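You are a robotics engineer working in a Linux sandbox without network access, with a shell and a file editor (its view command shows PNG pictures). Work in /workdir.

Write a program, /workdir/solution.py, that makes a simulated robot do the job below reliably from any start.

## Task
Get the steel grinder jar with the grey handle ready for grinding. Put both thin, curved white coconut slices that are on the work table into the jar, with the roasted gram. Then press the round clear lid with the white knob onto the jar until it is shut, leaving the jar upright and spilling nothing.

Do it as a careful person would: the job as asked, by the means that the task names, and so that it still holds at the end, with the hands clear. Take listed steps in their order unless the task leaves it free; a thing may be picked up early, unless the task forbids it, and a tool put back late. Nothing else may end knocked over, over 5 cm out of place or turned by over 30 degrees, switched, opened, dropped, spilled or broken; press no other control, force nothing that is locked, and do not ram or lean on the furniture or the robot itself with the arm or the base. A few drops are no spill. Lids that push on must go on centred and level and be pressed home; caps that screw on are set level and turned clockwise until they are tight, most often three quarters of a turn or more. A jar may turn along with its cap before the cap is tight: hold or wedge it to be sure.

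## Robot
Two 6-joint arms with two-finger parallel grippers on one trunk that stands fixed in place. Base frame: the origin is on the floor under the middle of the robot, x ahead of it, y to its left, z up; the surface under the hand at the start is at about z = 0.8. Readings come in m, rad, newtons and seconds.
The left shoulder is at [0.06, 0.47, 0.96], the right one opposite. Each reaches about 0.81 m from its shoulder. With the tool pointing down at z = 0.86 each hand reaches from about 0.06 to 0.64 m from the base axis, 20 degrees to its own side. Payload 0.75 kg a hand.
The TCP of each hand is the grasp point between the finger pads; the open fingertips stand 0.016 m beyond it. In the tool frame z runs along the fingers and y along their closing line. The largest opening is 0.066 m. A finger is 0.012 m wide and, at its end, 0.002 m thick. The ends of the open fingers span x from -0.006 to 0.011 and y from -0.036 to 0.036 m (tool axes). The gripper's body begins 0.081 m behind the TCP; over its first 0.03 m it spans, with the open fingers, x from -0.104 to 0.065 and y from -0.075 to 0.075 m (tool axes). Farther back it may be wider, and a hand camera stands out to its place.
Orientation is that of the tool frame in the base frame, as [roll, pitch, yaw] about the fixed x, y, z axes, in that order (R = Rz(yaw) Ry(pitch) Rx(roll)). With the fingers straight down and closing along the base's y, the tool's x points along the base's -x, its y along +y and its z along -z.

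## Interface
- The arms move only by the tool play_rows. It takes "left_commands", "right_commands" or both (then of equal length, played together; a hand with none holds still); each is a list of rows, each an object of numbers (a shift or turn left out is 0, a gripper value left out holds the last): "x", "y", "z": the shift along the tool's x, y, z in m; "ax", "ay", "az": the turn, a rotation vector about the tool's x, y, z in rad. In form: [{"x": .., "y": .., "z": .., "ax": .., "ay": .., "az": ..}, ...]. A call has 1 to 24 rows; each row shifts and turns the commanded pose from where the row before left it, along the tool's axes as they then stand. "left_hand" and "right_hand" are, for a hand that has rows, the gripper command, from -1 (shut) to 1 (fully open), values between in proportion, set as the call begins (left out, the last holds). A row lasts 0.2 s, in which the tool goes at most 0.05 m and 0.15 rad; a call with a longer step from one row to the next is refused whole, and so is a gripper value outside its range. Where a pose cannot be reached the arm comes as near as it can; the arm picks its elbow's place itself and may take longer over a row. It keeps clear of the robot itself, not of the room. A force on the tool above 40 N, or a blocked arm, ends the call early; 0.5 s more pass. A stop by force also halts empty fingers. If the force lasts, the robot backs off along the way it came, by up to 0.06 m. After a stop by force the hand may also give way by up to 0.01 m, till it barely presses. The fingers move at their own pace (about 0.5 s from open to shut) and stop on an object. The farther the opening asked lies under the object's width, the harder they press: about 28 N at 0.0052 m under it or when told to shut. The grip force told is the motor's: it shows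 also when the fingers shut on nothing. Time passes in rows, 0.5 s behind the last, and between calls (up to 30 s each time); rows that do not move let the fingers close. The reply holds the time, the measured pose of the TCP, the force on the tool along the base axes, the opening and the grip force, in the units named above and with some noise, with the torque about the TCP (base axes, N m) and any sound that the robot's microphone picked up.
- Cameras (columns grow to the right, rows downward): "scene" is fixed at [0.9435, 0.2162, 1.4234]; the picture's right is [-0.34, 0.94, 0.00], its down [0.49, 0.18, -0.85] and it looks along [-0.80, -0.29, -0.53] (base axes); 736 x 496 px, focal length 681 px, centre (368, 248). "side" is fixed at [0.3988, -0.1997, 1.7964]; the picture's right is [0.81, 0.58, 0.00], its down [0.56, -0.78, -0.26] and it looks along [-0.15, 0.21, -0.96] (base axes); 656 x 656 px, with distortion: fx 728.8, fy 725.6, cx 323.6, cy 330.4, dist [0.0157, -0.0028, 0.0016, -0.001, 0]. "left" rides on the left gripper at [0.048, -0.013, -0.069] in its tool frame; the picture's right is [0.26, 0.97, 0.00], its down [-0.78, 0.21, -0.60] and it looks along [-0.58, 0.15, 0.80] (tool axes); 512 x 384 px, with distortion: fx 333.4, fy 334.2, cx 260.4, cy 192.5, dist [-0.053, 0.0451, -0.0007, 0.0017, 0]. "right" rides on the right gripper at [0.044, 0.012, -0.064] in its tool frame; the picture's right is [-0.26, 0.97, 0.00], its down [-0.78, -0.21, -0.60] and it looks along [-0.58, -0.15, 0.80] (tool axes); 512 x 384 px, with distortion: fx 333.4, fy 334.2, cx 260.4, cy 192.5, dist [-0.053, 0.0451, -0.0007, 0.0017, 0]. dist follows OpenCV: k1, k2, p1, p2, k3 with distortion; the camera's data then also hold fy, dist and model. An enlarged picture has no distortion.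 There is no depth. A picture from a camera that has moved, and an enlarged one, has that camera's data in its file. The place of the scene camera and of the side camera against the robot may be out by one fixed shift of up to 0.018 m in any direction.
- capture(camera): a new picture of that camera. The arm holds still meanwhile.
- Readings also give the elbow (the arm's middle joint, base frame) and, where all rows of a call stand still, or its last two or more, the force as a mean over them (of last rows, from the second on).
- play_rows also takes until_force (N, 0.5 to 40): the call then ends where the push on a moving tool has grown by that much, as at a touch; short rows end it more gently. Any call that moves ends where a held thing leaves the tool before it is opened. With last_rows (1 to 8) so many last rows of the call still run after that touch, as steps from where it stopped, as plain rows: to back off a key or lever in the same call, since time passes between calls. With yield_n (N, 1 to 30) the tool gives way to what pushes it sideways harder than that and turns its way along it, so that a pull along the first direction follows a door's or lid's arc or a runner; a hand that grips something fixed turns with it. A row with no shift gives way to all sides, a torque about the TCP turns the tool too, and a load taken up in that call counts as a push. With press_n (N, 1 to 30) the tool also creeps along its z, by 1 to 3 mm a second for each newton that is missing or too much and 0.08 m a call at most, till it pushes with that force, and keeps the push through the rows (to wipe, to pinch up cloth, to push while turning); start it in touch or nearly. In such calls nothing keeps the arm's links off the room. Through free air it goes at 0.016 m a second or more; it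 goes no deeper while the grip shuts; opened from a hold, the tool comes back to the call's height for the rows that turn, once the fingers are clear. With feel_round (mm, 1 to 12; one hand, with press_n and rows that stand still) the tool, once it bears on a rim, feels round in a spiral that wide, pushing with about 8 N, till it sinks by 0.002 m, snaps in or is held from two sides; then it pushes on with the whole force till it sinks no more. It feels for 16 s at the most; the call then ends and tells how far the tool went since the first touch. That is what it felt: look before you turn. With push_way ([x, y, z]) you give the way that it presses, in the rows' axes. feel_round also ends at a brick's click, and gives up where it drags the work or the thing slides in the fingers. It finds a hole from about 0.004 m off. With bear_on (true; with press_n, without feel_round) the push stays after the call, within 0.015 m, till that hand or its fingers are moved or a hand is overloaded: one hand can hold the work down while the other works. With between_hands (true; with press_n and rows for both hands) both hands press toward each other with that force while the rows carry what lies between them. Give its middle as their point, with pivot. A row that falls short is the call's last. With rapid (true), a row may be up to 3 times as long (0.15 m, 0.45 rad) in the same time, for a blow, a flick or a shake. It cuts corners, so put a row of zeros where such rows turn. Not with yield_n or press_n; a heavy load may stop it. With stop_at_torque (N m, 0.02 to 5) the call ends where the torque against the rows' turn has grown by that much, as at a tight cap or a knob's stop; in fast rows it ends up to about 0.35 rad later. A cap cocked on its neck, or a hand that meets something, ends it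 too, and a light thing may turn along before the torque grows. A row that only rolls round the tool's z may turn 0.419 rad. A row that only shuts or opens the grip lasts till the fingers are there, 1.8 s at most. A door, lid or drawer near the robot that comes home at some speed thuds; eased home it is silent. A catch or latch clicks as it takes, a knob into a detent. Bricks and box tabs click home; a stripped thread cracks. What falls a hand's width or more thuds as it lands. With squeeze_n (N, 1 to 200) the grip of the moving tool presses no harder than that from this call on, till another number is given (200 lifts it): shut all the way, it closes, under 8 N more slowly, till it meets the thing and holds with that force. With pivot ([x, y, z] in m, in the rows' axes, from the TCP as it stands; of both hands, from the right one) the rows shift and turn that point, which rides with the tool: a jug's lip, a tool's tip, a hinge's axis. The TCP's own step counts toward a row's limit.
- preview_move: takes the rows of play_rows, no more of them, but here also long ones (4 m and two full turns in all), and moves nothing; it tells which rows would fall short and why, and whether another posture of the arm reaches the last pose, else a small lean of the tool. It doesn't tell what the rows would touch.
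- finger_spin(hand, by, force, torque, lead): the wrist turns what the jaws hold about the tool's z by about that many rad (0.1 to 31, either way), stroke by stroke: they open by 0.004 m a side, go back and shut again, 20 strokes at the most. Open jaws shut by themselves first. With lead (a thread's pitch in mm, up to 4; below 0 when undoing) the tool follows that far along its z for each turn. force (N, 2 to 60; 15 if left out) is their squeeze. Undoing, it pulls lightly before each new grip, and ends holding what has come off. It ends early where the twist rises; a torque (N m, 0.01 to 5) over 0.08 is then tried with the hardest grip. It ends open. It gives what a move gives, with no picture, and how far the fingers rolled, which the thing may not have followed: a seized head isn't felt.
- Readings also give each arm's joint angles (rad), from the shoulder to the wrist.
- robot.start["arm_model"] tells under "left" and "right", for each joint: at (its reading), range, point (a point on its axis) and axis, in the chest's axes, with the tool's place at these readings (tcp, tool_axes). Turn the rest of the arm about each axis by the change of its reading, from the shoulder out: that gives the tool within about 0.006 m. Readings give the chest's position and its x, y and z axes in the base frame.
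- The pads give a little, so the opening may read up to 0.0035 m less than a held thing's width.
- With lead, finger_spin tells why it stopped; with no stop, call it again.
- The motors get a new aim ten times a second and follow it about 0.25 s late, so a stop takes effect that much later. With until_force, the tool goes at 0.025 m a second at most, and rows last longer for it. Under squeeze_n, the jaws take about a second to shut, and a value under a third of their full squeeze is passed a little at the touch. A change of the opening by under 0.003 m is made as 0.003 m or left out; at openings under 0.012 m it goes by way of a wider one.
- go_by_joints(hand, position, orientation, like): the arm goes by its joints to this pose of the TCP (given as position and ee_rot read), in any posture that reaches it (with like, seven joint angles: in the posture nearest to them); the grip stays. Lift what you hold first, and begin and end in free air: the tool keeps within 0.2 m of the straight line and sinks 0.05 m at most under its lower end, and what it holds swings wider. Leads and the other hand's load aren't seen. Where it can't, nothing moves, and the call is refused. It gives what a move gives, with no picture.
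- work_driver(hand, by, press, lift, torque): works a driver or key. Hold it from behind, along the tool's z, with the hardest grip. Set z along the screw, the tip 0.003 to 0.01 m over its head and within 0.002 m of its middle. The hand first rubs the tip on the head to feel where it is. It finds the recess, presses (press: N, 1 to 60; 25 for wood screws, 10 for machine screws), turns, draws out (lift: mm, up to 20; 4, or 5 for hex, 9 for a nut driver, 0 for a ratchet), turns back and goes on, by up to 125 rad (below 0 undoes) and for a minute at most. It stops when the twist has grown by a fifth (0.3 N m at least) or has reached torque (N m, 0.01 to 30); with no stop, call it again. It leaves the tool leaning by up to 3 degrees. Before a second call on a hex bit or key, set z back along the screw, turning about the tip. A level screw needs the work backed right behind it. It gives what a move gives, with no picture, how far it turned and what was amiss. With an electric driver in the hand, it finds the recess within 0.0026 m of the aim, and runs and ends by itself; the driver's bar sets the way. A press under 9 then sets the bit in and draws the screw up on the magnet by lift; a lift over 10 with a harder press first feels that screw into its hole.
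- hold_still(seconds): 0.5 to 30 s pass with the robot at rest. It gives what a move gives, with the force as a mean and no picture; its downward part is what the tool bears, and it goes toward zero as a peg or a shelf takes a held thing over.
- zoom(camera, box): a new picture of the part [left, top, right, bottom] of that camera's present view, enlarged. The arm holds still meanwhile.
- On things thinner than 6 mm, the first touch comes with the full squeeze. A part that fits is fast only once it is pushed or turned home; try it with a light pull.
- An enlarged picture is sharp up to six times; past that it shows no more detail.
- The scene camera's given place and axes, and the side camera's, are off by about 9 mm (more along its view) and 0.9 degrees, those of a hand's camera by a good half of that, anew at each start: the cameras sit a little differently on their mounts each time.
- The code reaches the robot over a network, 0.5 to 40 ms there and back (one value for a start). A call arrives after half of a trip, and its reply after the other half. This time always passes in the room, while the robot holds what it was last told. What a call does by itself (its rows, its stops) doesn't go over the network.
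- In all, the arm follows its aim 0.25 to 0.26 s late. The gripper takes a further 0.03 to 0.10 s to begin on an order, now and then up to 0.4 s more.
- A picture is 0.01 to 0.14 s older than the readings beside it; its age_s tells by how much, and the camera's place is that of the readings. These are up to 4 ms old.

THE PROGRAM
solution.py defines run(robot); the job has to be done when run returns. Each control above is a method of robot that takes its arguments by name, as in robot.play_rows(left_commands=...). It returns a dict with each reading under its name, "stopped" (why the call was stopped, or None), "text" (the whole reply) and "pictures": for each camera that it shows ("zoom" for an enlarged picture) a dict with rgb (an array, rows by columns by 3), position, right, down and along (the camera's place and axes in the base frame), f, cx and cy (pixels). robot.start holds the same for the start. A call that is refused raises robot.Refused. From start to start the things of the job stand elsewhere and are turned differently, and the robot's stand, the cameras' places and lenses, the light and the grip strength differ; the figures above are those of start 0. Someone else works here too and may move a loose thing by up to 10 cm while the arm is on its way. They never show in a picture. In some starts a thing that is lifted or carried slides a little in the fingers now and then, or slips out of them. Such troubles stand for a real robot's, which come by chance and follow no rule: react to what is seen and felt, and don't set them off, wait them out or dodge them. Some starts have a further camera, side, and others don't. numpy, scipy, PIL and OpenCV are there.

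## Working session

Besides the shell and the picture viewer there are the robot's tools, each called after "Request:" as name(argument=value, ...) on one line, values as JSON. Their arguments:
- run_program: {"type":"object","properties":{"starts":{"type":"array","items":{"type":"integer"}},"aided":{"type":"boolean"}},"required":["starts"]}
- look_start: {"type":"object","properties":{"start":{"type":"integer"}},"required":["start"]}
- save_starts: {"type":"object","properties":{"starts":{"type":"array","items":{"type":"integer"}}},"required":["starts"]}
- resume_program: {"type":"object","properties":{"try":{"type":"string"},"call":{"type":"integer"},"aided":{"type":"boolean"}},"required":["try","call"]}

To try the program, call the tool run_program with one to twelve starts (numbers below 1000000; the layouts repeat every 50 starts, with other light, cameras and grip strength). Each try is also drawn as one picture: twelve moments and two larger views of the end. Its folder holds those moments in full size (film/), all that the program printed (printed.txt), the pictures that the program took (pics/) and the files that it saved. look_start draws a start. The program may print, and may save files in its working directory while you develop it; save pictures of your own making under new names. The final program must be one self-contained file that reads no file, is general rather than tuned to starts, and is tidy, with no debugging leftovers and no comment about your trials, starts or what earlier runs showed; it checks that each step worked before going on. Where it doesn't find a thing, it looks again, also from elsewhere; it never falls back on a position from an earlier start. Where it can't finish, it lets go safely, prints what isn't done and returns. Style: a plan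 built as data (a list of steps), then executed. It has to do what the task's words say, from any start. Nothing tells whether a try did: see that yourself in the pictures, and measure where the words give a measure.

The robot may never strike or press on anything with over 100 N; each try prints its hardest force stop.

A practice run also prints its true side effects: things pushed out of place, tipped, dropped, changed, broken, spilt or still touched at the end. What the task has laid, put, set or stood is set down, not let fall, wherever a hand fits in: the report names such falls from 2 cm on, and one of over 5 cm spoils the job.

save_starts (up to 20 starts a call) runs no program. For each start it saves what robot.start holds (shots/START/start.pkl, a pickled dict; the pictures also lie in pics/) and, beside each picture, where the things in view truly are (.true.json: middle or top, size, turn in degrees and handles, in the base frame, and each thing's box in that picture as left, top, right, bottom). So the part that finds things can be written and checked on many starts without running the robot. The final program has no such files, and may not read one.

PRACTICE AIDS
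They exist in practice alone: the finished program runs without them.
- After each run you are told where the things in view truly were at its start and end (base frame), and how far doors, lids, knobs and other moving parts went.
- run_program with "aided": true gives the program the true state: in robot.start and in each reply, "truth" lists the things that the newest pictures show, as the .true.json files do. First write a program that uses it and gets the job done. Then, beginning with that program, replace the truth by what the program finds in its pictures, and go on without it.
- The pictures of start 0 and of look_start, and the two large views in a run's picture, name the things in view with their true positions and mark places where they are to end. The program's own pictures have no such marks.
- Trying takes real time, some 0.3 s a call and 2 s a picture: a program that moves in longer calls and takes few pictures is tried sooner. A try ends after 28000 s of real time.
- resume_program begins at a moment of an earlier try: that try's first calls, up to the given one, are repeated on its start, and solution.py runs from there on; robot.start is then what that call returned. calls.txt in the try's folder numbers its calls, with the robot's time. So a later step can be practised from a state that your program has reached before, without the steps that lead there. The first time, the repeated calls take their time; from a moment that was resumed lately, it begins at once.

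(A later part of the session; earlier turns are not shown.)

```bash
cd /workdir; ls; ls runs | tail -20; wc -l dev/src/*.py
```

```text
dev
pics
runs
shots
solution.py
start0
039_start5
039_start9
040_start14
040_start27
040_start5
040_start9
041_start20
041_start23
041_start27
041_start9
042_start12
042_start20
042_start27
042_start9
043_start10
043_start12
043_start2
043_start20
043_start24
043_start27
  111 dev/src/1_head.py
   79 dev/src/2_view.py
  244 dev/src/3_arm.py
  161 dev/src/4_calib.py
  288 dev/src/5_detect.py
  126 dev/src/6_plan.py
  503 dev/src/7_job.py
 1512 total
```

```bash
cd /workdir; cat dev/src/1_head.py dev/src/3_arm.py
```

```text
"""Puts two coconut slices into a grinder jar and presses the jar's lid shut.

The arms' readings are some millimetres and degrees off, so the program first calibrates both
arms against the grain of the table, as their hand cameras see it. Everything after that is
measured and planned in the table's frame. Poses are 4 x 4 matrices; units are m, rad and N.
"""
from dataclasses import dataclass, replace
from functools import lru_cache
from itertools import product

import cv2
import numpy as np
from scipy import ndimage
from scipy.optimize import least_squares
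from scipy.spatial import cKDTree
from scipy.spatial.transform import Rotation

TABLE = 0.8
WORK_AREA = (0.14, -0.48, 0.68, 0.48)       # least x, least y, greatest x, greatest y
UP = np.array([0.0, 0.0, 1.0])

# The hand, in its tool frame.
OPEN = 0.066
FINGERTIP = np.array([0.003, 0.0, 0.016])
FINGER_SECTIONS = (         # z, least x, greatest x, thickness
    (0.016, -0.002, 0.008, 0.002),
    (-0.015, -0.014, 0.013, 0.014),
    (-0.045, -0.026, 0.018, 0.032),
    (-0.065, -0.027, 0.020, 0.034))
HAND_PARTS = (              # least x, greatest x, greatest y, the z at which the part begins
    (-0.024, 0.024, 0.077, -0.076),
    (-0.033, 0.033, 0.077, -0.092),
    (0.020, 0.068, 0.032, -0.060),
    (-0.113, -0.030, 0.034, -0.092))
CAMERA = np.array([0.046, 0.0, -0.067])
WRIST = np.array([0.0, 0.0, -0.2])
WRIST_REACH = 0.585
FULL_SQUEEZE = 200
LIGHT_PUSH = 4.5        # keeps the fingertips on the table and still lets them slide
CRUISE = 1.19           # the wrist's height at which the hand passes over everything
OVER_THE_JAR = 0.95     # the height at which a load does
DEAD_BAND = np.array([0.003, 0.032, 0.008, 0.003, 0.009, 0.003])    # of each joint's friction


class Trouble(Exception):
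    """A step did not work; the text says why."""


# ---------------------------------------------------------------------------------- geometry

def frame(rotation=np.eye(3), position=(0.0, 0.0, 0.0)):
    pose = np.eye(4)
    pose[:3, :3], pose[:3, 3] = rotation, position
    return pose


def turn(vector):
    return cv2.Rodrigues(np.array(vector, float))[0]


def turn_of(rotation):
    return Rotation.from_matrix(rotation).as_rotvec()


def place(pose, points):
    return np.asarray(points) @ pose[:3, :3].T + pose[:3, 3]


def nudge(change, about):
    """The motion that turns by change[3:] about a point and shifts by change[:3]."""
    rotation = turn(change[3:])
    return frame(rotation, about - rotation @ about + change[:3])


def gap(pose, other):
    """The shift and the turn that lead from one pose to another."""
    return np.r_[other[:3, 3] - pose[:3, 3], turn_of(other[:3, :3] @ pose[:3, :3].T)]


def shifted(pose, shift):
    return frame(position=shift) @ pose


def direction(angle):
    return np.stack([np.cos(angle), np.sin(angle), np.zeros_like(angle)], -1)


def tilt_of(pose):
    return float(np.arccos(min(pose[2, 2], 1.0)))


def apart(point, other):
    """The distance between two points as seen from above."""
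    return float(np.hypot(point[0] - other[0], point[1] - other[1]))


def hand_pose(position, heading, pitch=0.0, roll=0.0, point=(0.0, 0.0, 0.0)):
    """The tool pose with its `point` at `position`, the fingers down and the camera facing `heading`.

    A positive pitch swings the fingers toward the heading, about their closing line; a roll
    swings them sideways.
    """
    rotation = turn(UP * heading) @ turn([roll, 0.0, 0.0]) @ turn([0.0, np.pi - pitch, 0.0])
    return frame(rotation, np.asarray(position) - rotation @ point)


def finger_corners(side, opening):
    return np.array([(x, side * (opening / 2 + y), z) for z, back, front, thickness in FINGER_SECTIONS
                     for x in (back, front) for y in (0.0, thickness)])


# -------------------------------------------------------------------------------------- arms

class Arm:
    """One arm: its model, the errors of its readings, and its moves in the table's frame."""

    # How far each error may be off: joint zeros, joint sag, the arm's foot, the camera's mount.
    ERROR_SPREAD = np.repeat([0.04, 0.03, 0.006, 0.008, 0.0005, 0.01], [6, 6, 3, 3, 3, 3])
    MOVING = [0, 1, 3, 4, 5, 6]

    def __init__(self, robot, name):
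        self.robot, self.name = robot, name
        model = robot.start["arm_model"][name]
        chest = frame(np.array(robot.start["chest axes"]).T, robot.start["chest position"])
        self.rest, self.limits, points, axes = (np.array(model[key])[self.MOVING]
                                                for key in ("at", "range", "point", "axis"))
        self.points, self.axes = place(chest, points), axes @ chest[:3, :3].T
        self.axes /= np.linalg.norm(self.axes, axis=1, keepdims=True)
        self.tool = chest @ frame(turn(turn_of(np.array(model["tool_axes"]).T)), model["tcp"])
        self.shoulder = self.points[1]
        self.side = np.sign(self.shoulder[1])
        self.errors = np.zeros(len(self.ERROR_SPREAD))
        self.touch_up = np.eye(4)       # what the newest picture adds to the model
        self.slack = np.zeros(6)        # where each joint stands in its dead band, from -1 to 1
        self.lead = np.zeros(6)         # of the command over the joints, when the hand was last free
        self.joints = self.rest
        self.load = None                # the thing in the fingers
        self.snapped = False            # whether a snap was heard since this was last cleared
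        self.note(robot.start)
        self.command = self.read_pose
        self.finder = View(robot.start["pictures"][name], OPEN)     # serves to aim enlarged pictures
        self.told_mount = self.mount = np.linalg.inv(self.read_pose) @ self.finder.pose

    def chain(self, joints):
        """The tool's pose as it would be read at these joint angles, and its Jacobian."""
        moved, axes, points = np.eye(4), [], []
        for axis, point, angle in zip(self.axes, self.points, joints - self.rest):
            axes.append(moved[:3, :3] @ axis)
            points.append(place(moved, point))
            moved = moved @ nudge(np.r_[0.0, 0.0, 0.0, axis * angle], point)
        pose = moved @ self.tool
        return pose, np.c_[np.cross(axes, pose[:3, 3] - points), axes].T

    def modelled(self, joints, errors):
        """Where the tool truly is at these joint readings, given the arm's errors."""
        load = -self.chain(joints)[1][2]
        bent = self.chain(joints + errors[:6] + errors[6:12] * load)[0]
        return nudge(errors[12:18], self.shoulder) @ bent

    def camera_mount(self, errors):
        return nudge(errors[18:], FINGERTIP) @ self.mount

    def true_pose(self, joints):
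        return self.touch_up @ self.modelled(joints, self.errors)

    def solve(self, pose, pose_at, joints):
        """The joint angles near `joints` at which pose_at gives this pose."""
        for _ in range(40):
            miss = gap(pose_at(joints), pose)
            if np.abs(miss).max() < 1e-5:
                break
            step = np.linalg.lstsq(self.chain(joints)[1], miss, rcond=1e-3)[0]
            joints = joints + step * min(1.0, 0.5 / np.abs(step[:5]).max())
        return joints

    def read_joints(self, pose, near):
        return self.solve(pose, lambda joints: self.chain(joints)[0], near)

    def wrist(self, pose):
        """The wrist's place at this tool pose, from the shoulder."""
        return place(pose, WRIST) - self.shoulder

    def twist(self, pose):
        """Roughly the last joint's angle at this pose."""
        return np.angle((pose[1, 1] - 1j * pose[0, 1]) / (self.wrist(pose)[:2] @ [1, 1j]))

    def raised(self, pose, height):
        """The pose so much higher, and drawn toward the shoulder if it would be out of reach."""
        wrist = self.wrist(pose) + UP * height
        share = np.sqrt(max((WRIST_REACH - 0.002) ** 2 - wrist[2] ** 2, 0.0)) / np.linalg.norm(wrist[:2])
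        return shifted(pose, np.r_[wrist[:2] * min(share - 1, 0.0), height])

    def way_up(self, pose):
        """Poses that lead from this one up to cruising height."""
        climb = max(self.cruise - place(pose, WRIST)[2], 0)
        return [self.raised(pose, height) for height in np.linspace(0, climb, 7)]

    def joints_for(self, pose):
        """The joint readings that put the tool truly at this pose, or None if it is out of reach."""
        wrist = self.wrist(pose)
        if np.linalg.norm(wrist) > WRIST_REACH + 0.005 or np.linalg.norm(wrist[:2]) < 0.15:
            return None
        seed = np.array([np.arctan2(wrist[1], wrist[0]) * self.axes[0, 2], 0.2, 1.3, 0.0, 1.5, 0.0])
        joints = self.solve(pose, self.true_pose, seed)
        joints[5] = (joints[5] + np.pi) % (2 * np.pi) - np.pi
        within = (joints > self.limits[:, 0] + 0.1).all() and (joints < self.limits[:, 1] - 0.1).all()
        exact = np.abs(gap(self.true_pose(joints), pose)).max() < 1e-3
        return joints if within and exact and joints[4] > 0.3 else None

    @property
    def pose(self):
        return self.true_pose(self.joints)

    @property
    def cruise(self):
        """The wrist's height for going from place to place; a load is carried no higher than it has to be."""
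        return CRUISE if self.load is None else min(CRUISE, OVER_THE_JAR + self.load.points[:, 2].max() - WRIST[2])

    @property
    def aim(self):
        """The joint angles that are commanded."""
        return self.read_joints(self.command, self.joints)

    def note(self, reply):
        """Takes over the readings of a reply."""
        self.read_pose = frame(Rotation.from_euler("xyz", reply[self.name + "_ee_rot"]).as_matrix(),
                               reply[self.name + "_position"])
        self.joints = self.read_joints(self.read_pose, np.array(reply[self.name + "_joint angles"])[self.MOVING])
        self.opening = reply[self.name + "_gripper_width"]
        self.squeeze = reply[self.name + "_finger_force"]
        self.force = np.array(reply.get(self.name + "_mean force", reply[self.name + "_wrist_force"]))
        self.listen(reply)

    def listen(self, reply):
        self.snapped |= any("heard" in line and "snap" in line for line in reply["text"].splitlines())

    def play(self, poses, **options):
        """Leads the commanded pose through these poses, a row for each."""
        for first in range(0, len(poses), 24):
            rows = []
            for pose in poses[first:first + 24]:
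                step = gap(np.eye(4), np.linalg.inv(self.command) @ pose)
                rows.append(dict(zip(("x", "y", "z", "ax", "ay", "az"), step.tolist())))
                self.command = pose
            reply = self.robot.play_rows(**{self.name + "_commands": rows}, **options)
            self.note(reply)
            if reply["stopped"]:
                self.command, self.slack = self.read_pose, np.zeros(6)
                raise Trouble(f"the {self.name} arm was {reply['stopped']}")

    def drive(self, joints, pace):
        """Goes toward these joint readings with the wrist on a straight line, `pace` m a row at most.

        A joint that has to turn back is first led through its dead band.
        """
        before = self.joints
        way = joints - before
        take_up = np.where(np.abs(way) > 0.0008, np.sign(way) - self.slack, 0.0) * DEAD_BAND / 2
        start, end = self.command, self.chain(self.aim + way + take_up)[0]
        roll = (way + take_up)[5] * np.sign(self.axes[5] @ self.tool[:3, 2])
        swing = turn_of(end[:3, :3] @ turn(-UP * roll) @ start[:3, :3].T)
        wrists = place(start, WRIST), place(end, WRIST)
        angle = np.linalg.norm(swing) + abs(roll)
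        length = np.linalg.norm(wrists[1] - wrists[0]) + np.linalg.norm(swing) * abs(WRIST[2])
        count = int(1.6 * max(length / pace, angle / min(0.14, 5 * pace))) + 1
        poses = []
        for share in (1 - np.cos(np.pi * np.arange(1, count + 1) / count)) / 2:
            rotation = turn(swing * share) @ start[:3, :3] @ turn(UP * roll * share)
            poses.append(frame(rotation, wrists[0] + share * (wrists[1] - wrists[0]) - rotation @ WRIST))
        self.play(poses + [end])
        moved = self.joints - before
        self.slack = np.where(np.abs(moved) > 0.003, np.sign(moved),
                              np.clip(self.slack + 2 * (way + take_up - moved) / DEAD_BAND, -1, 1))

    def move(self, pose, pace=0.045, within=None):
        """Goes to a true pose; with `within`, corrects until it is that near."""
        joints = self.joints_for(pose)
        if joints is None:
            raise Trouble(f"the {self.name} arm cannot reach {pose[:3, 3].round(3)}")
        for _ in range(6):
            self.drive(joints, pace)
            miss = gap(self.pose, pose)
            if within is None or max(np.linalg.norm(miss[:3]), 0.1 * np.linalg.norm(miss[3:])) < within:
                break

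    def lower(self, pose, step=0.003):
        """Goes straight down toward a pose until it is there or blocked; tells how much is left."""
        stalls, free = 0, True
        while (left := self.pose[2, 3] - pose[2, 3]) > step / 4 and stalls < 3:
            if free:
                self.lead = self.aim - self.joints - self.slack * DEAD_BAND / 3
            way = min(left, max(step, left - 4 * step))
            self.move(shifted(pose, UP * (left - way)), 0.012)
            gone = left - (self.pose[2, 3] - pose[2, 3])
            stalls = stalls + 1 if gone < 0.0004 else 0
            free = free and gone > 0.8 * way
        return left

    def ease(self):
        """Takes off nearly all of the push that has built up in lowering."""
        self.play([self.chain(joints)[0] for joints in np.linspace(self.aim, self.joints + self.lead, 4)[1:]])
        self.slack = np.zeros(6)

    def touch_down(self, pose):
        """Lowers the hand toward a pose and leaves it resting lightly on what it meets; tells how much is left."""
        left = self.lower(pose)
        self.ease()
        deeper = 0.0
        for _ in range(6):
            self.play([shifted(self.command, -UP * deeper)] * 5)
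            if self.force[2] > LIGHT_PUSH - 1.5:
                break
            deeper = min((LIGHT_PUSH - self.force[2]) / 1100, 0.005)
        return left

    def rise(self):
        """Goes up to cruising height."""
        if place(self.pose, WRIST)[2] < self.cruise - 0.01:
            way = self.way_up(self.pose)
            self.move(way[2], 0.015)
            self.move(way[-1], 0.025)

    def travel(self, pose):
        """Goes at cruising height to the top of the way down to a pose."""
        self.rise()
        self.move(self.way_up(pose)[-1], 0.045 if self.load is None else 0.03)

    def park(self):
        pose = hand_pose([0.26, self.side * 0.5, 1.08], 0.0)
        if np.abs(gap(self.pose, pose)).max() > 0.05:
            self.travel(pose)

    def grip(self, opening, squeeze=FULL_SQUEEZE):
        self.play([self.command] * 5, squeeze_n=squeeze, **{self.name + "_hand": 2 * opening / OPEN - 1})

    def capture(self, points=None):
        """A picture from the hand's camera, placed by the arm's model; enlarged round `points`, if given."""
        if points is None:
            reply = self.robot.capture(camera=self.name)
        else:
            self.finder.pose = self.pose @ self.camera_mount(self.errors)
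            pixels, size = self.finder.pixels(points), np.array(self.finder.clear.shape[::-1])
            corners = np.r_[np.clip(pixels.min(0), 0, size - 80), np.clip(pixels.max(0), 80, size)]
            reply = self.robot.zoom(camera=self.name, box=corners.round().astype(int).tolist())
        self.listen(reply)
        view = View(reply["pictures"][self.name if points is None else "zoom"], self.opening)
        view.joints = self.read_joints(view.pose @ np.linalg.inv(self.told_mount), self.joints)
        self.locate(view)
        return view

    def locate(self, view):
        view.hand = self.modelled(view.joints, self.errors)
        view.pose = view.hand @ self.camera_mount(self.errors)
```

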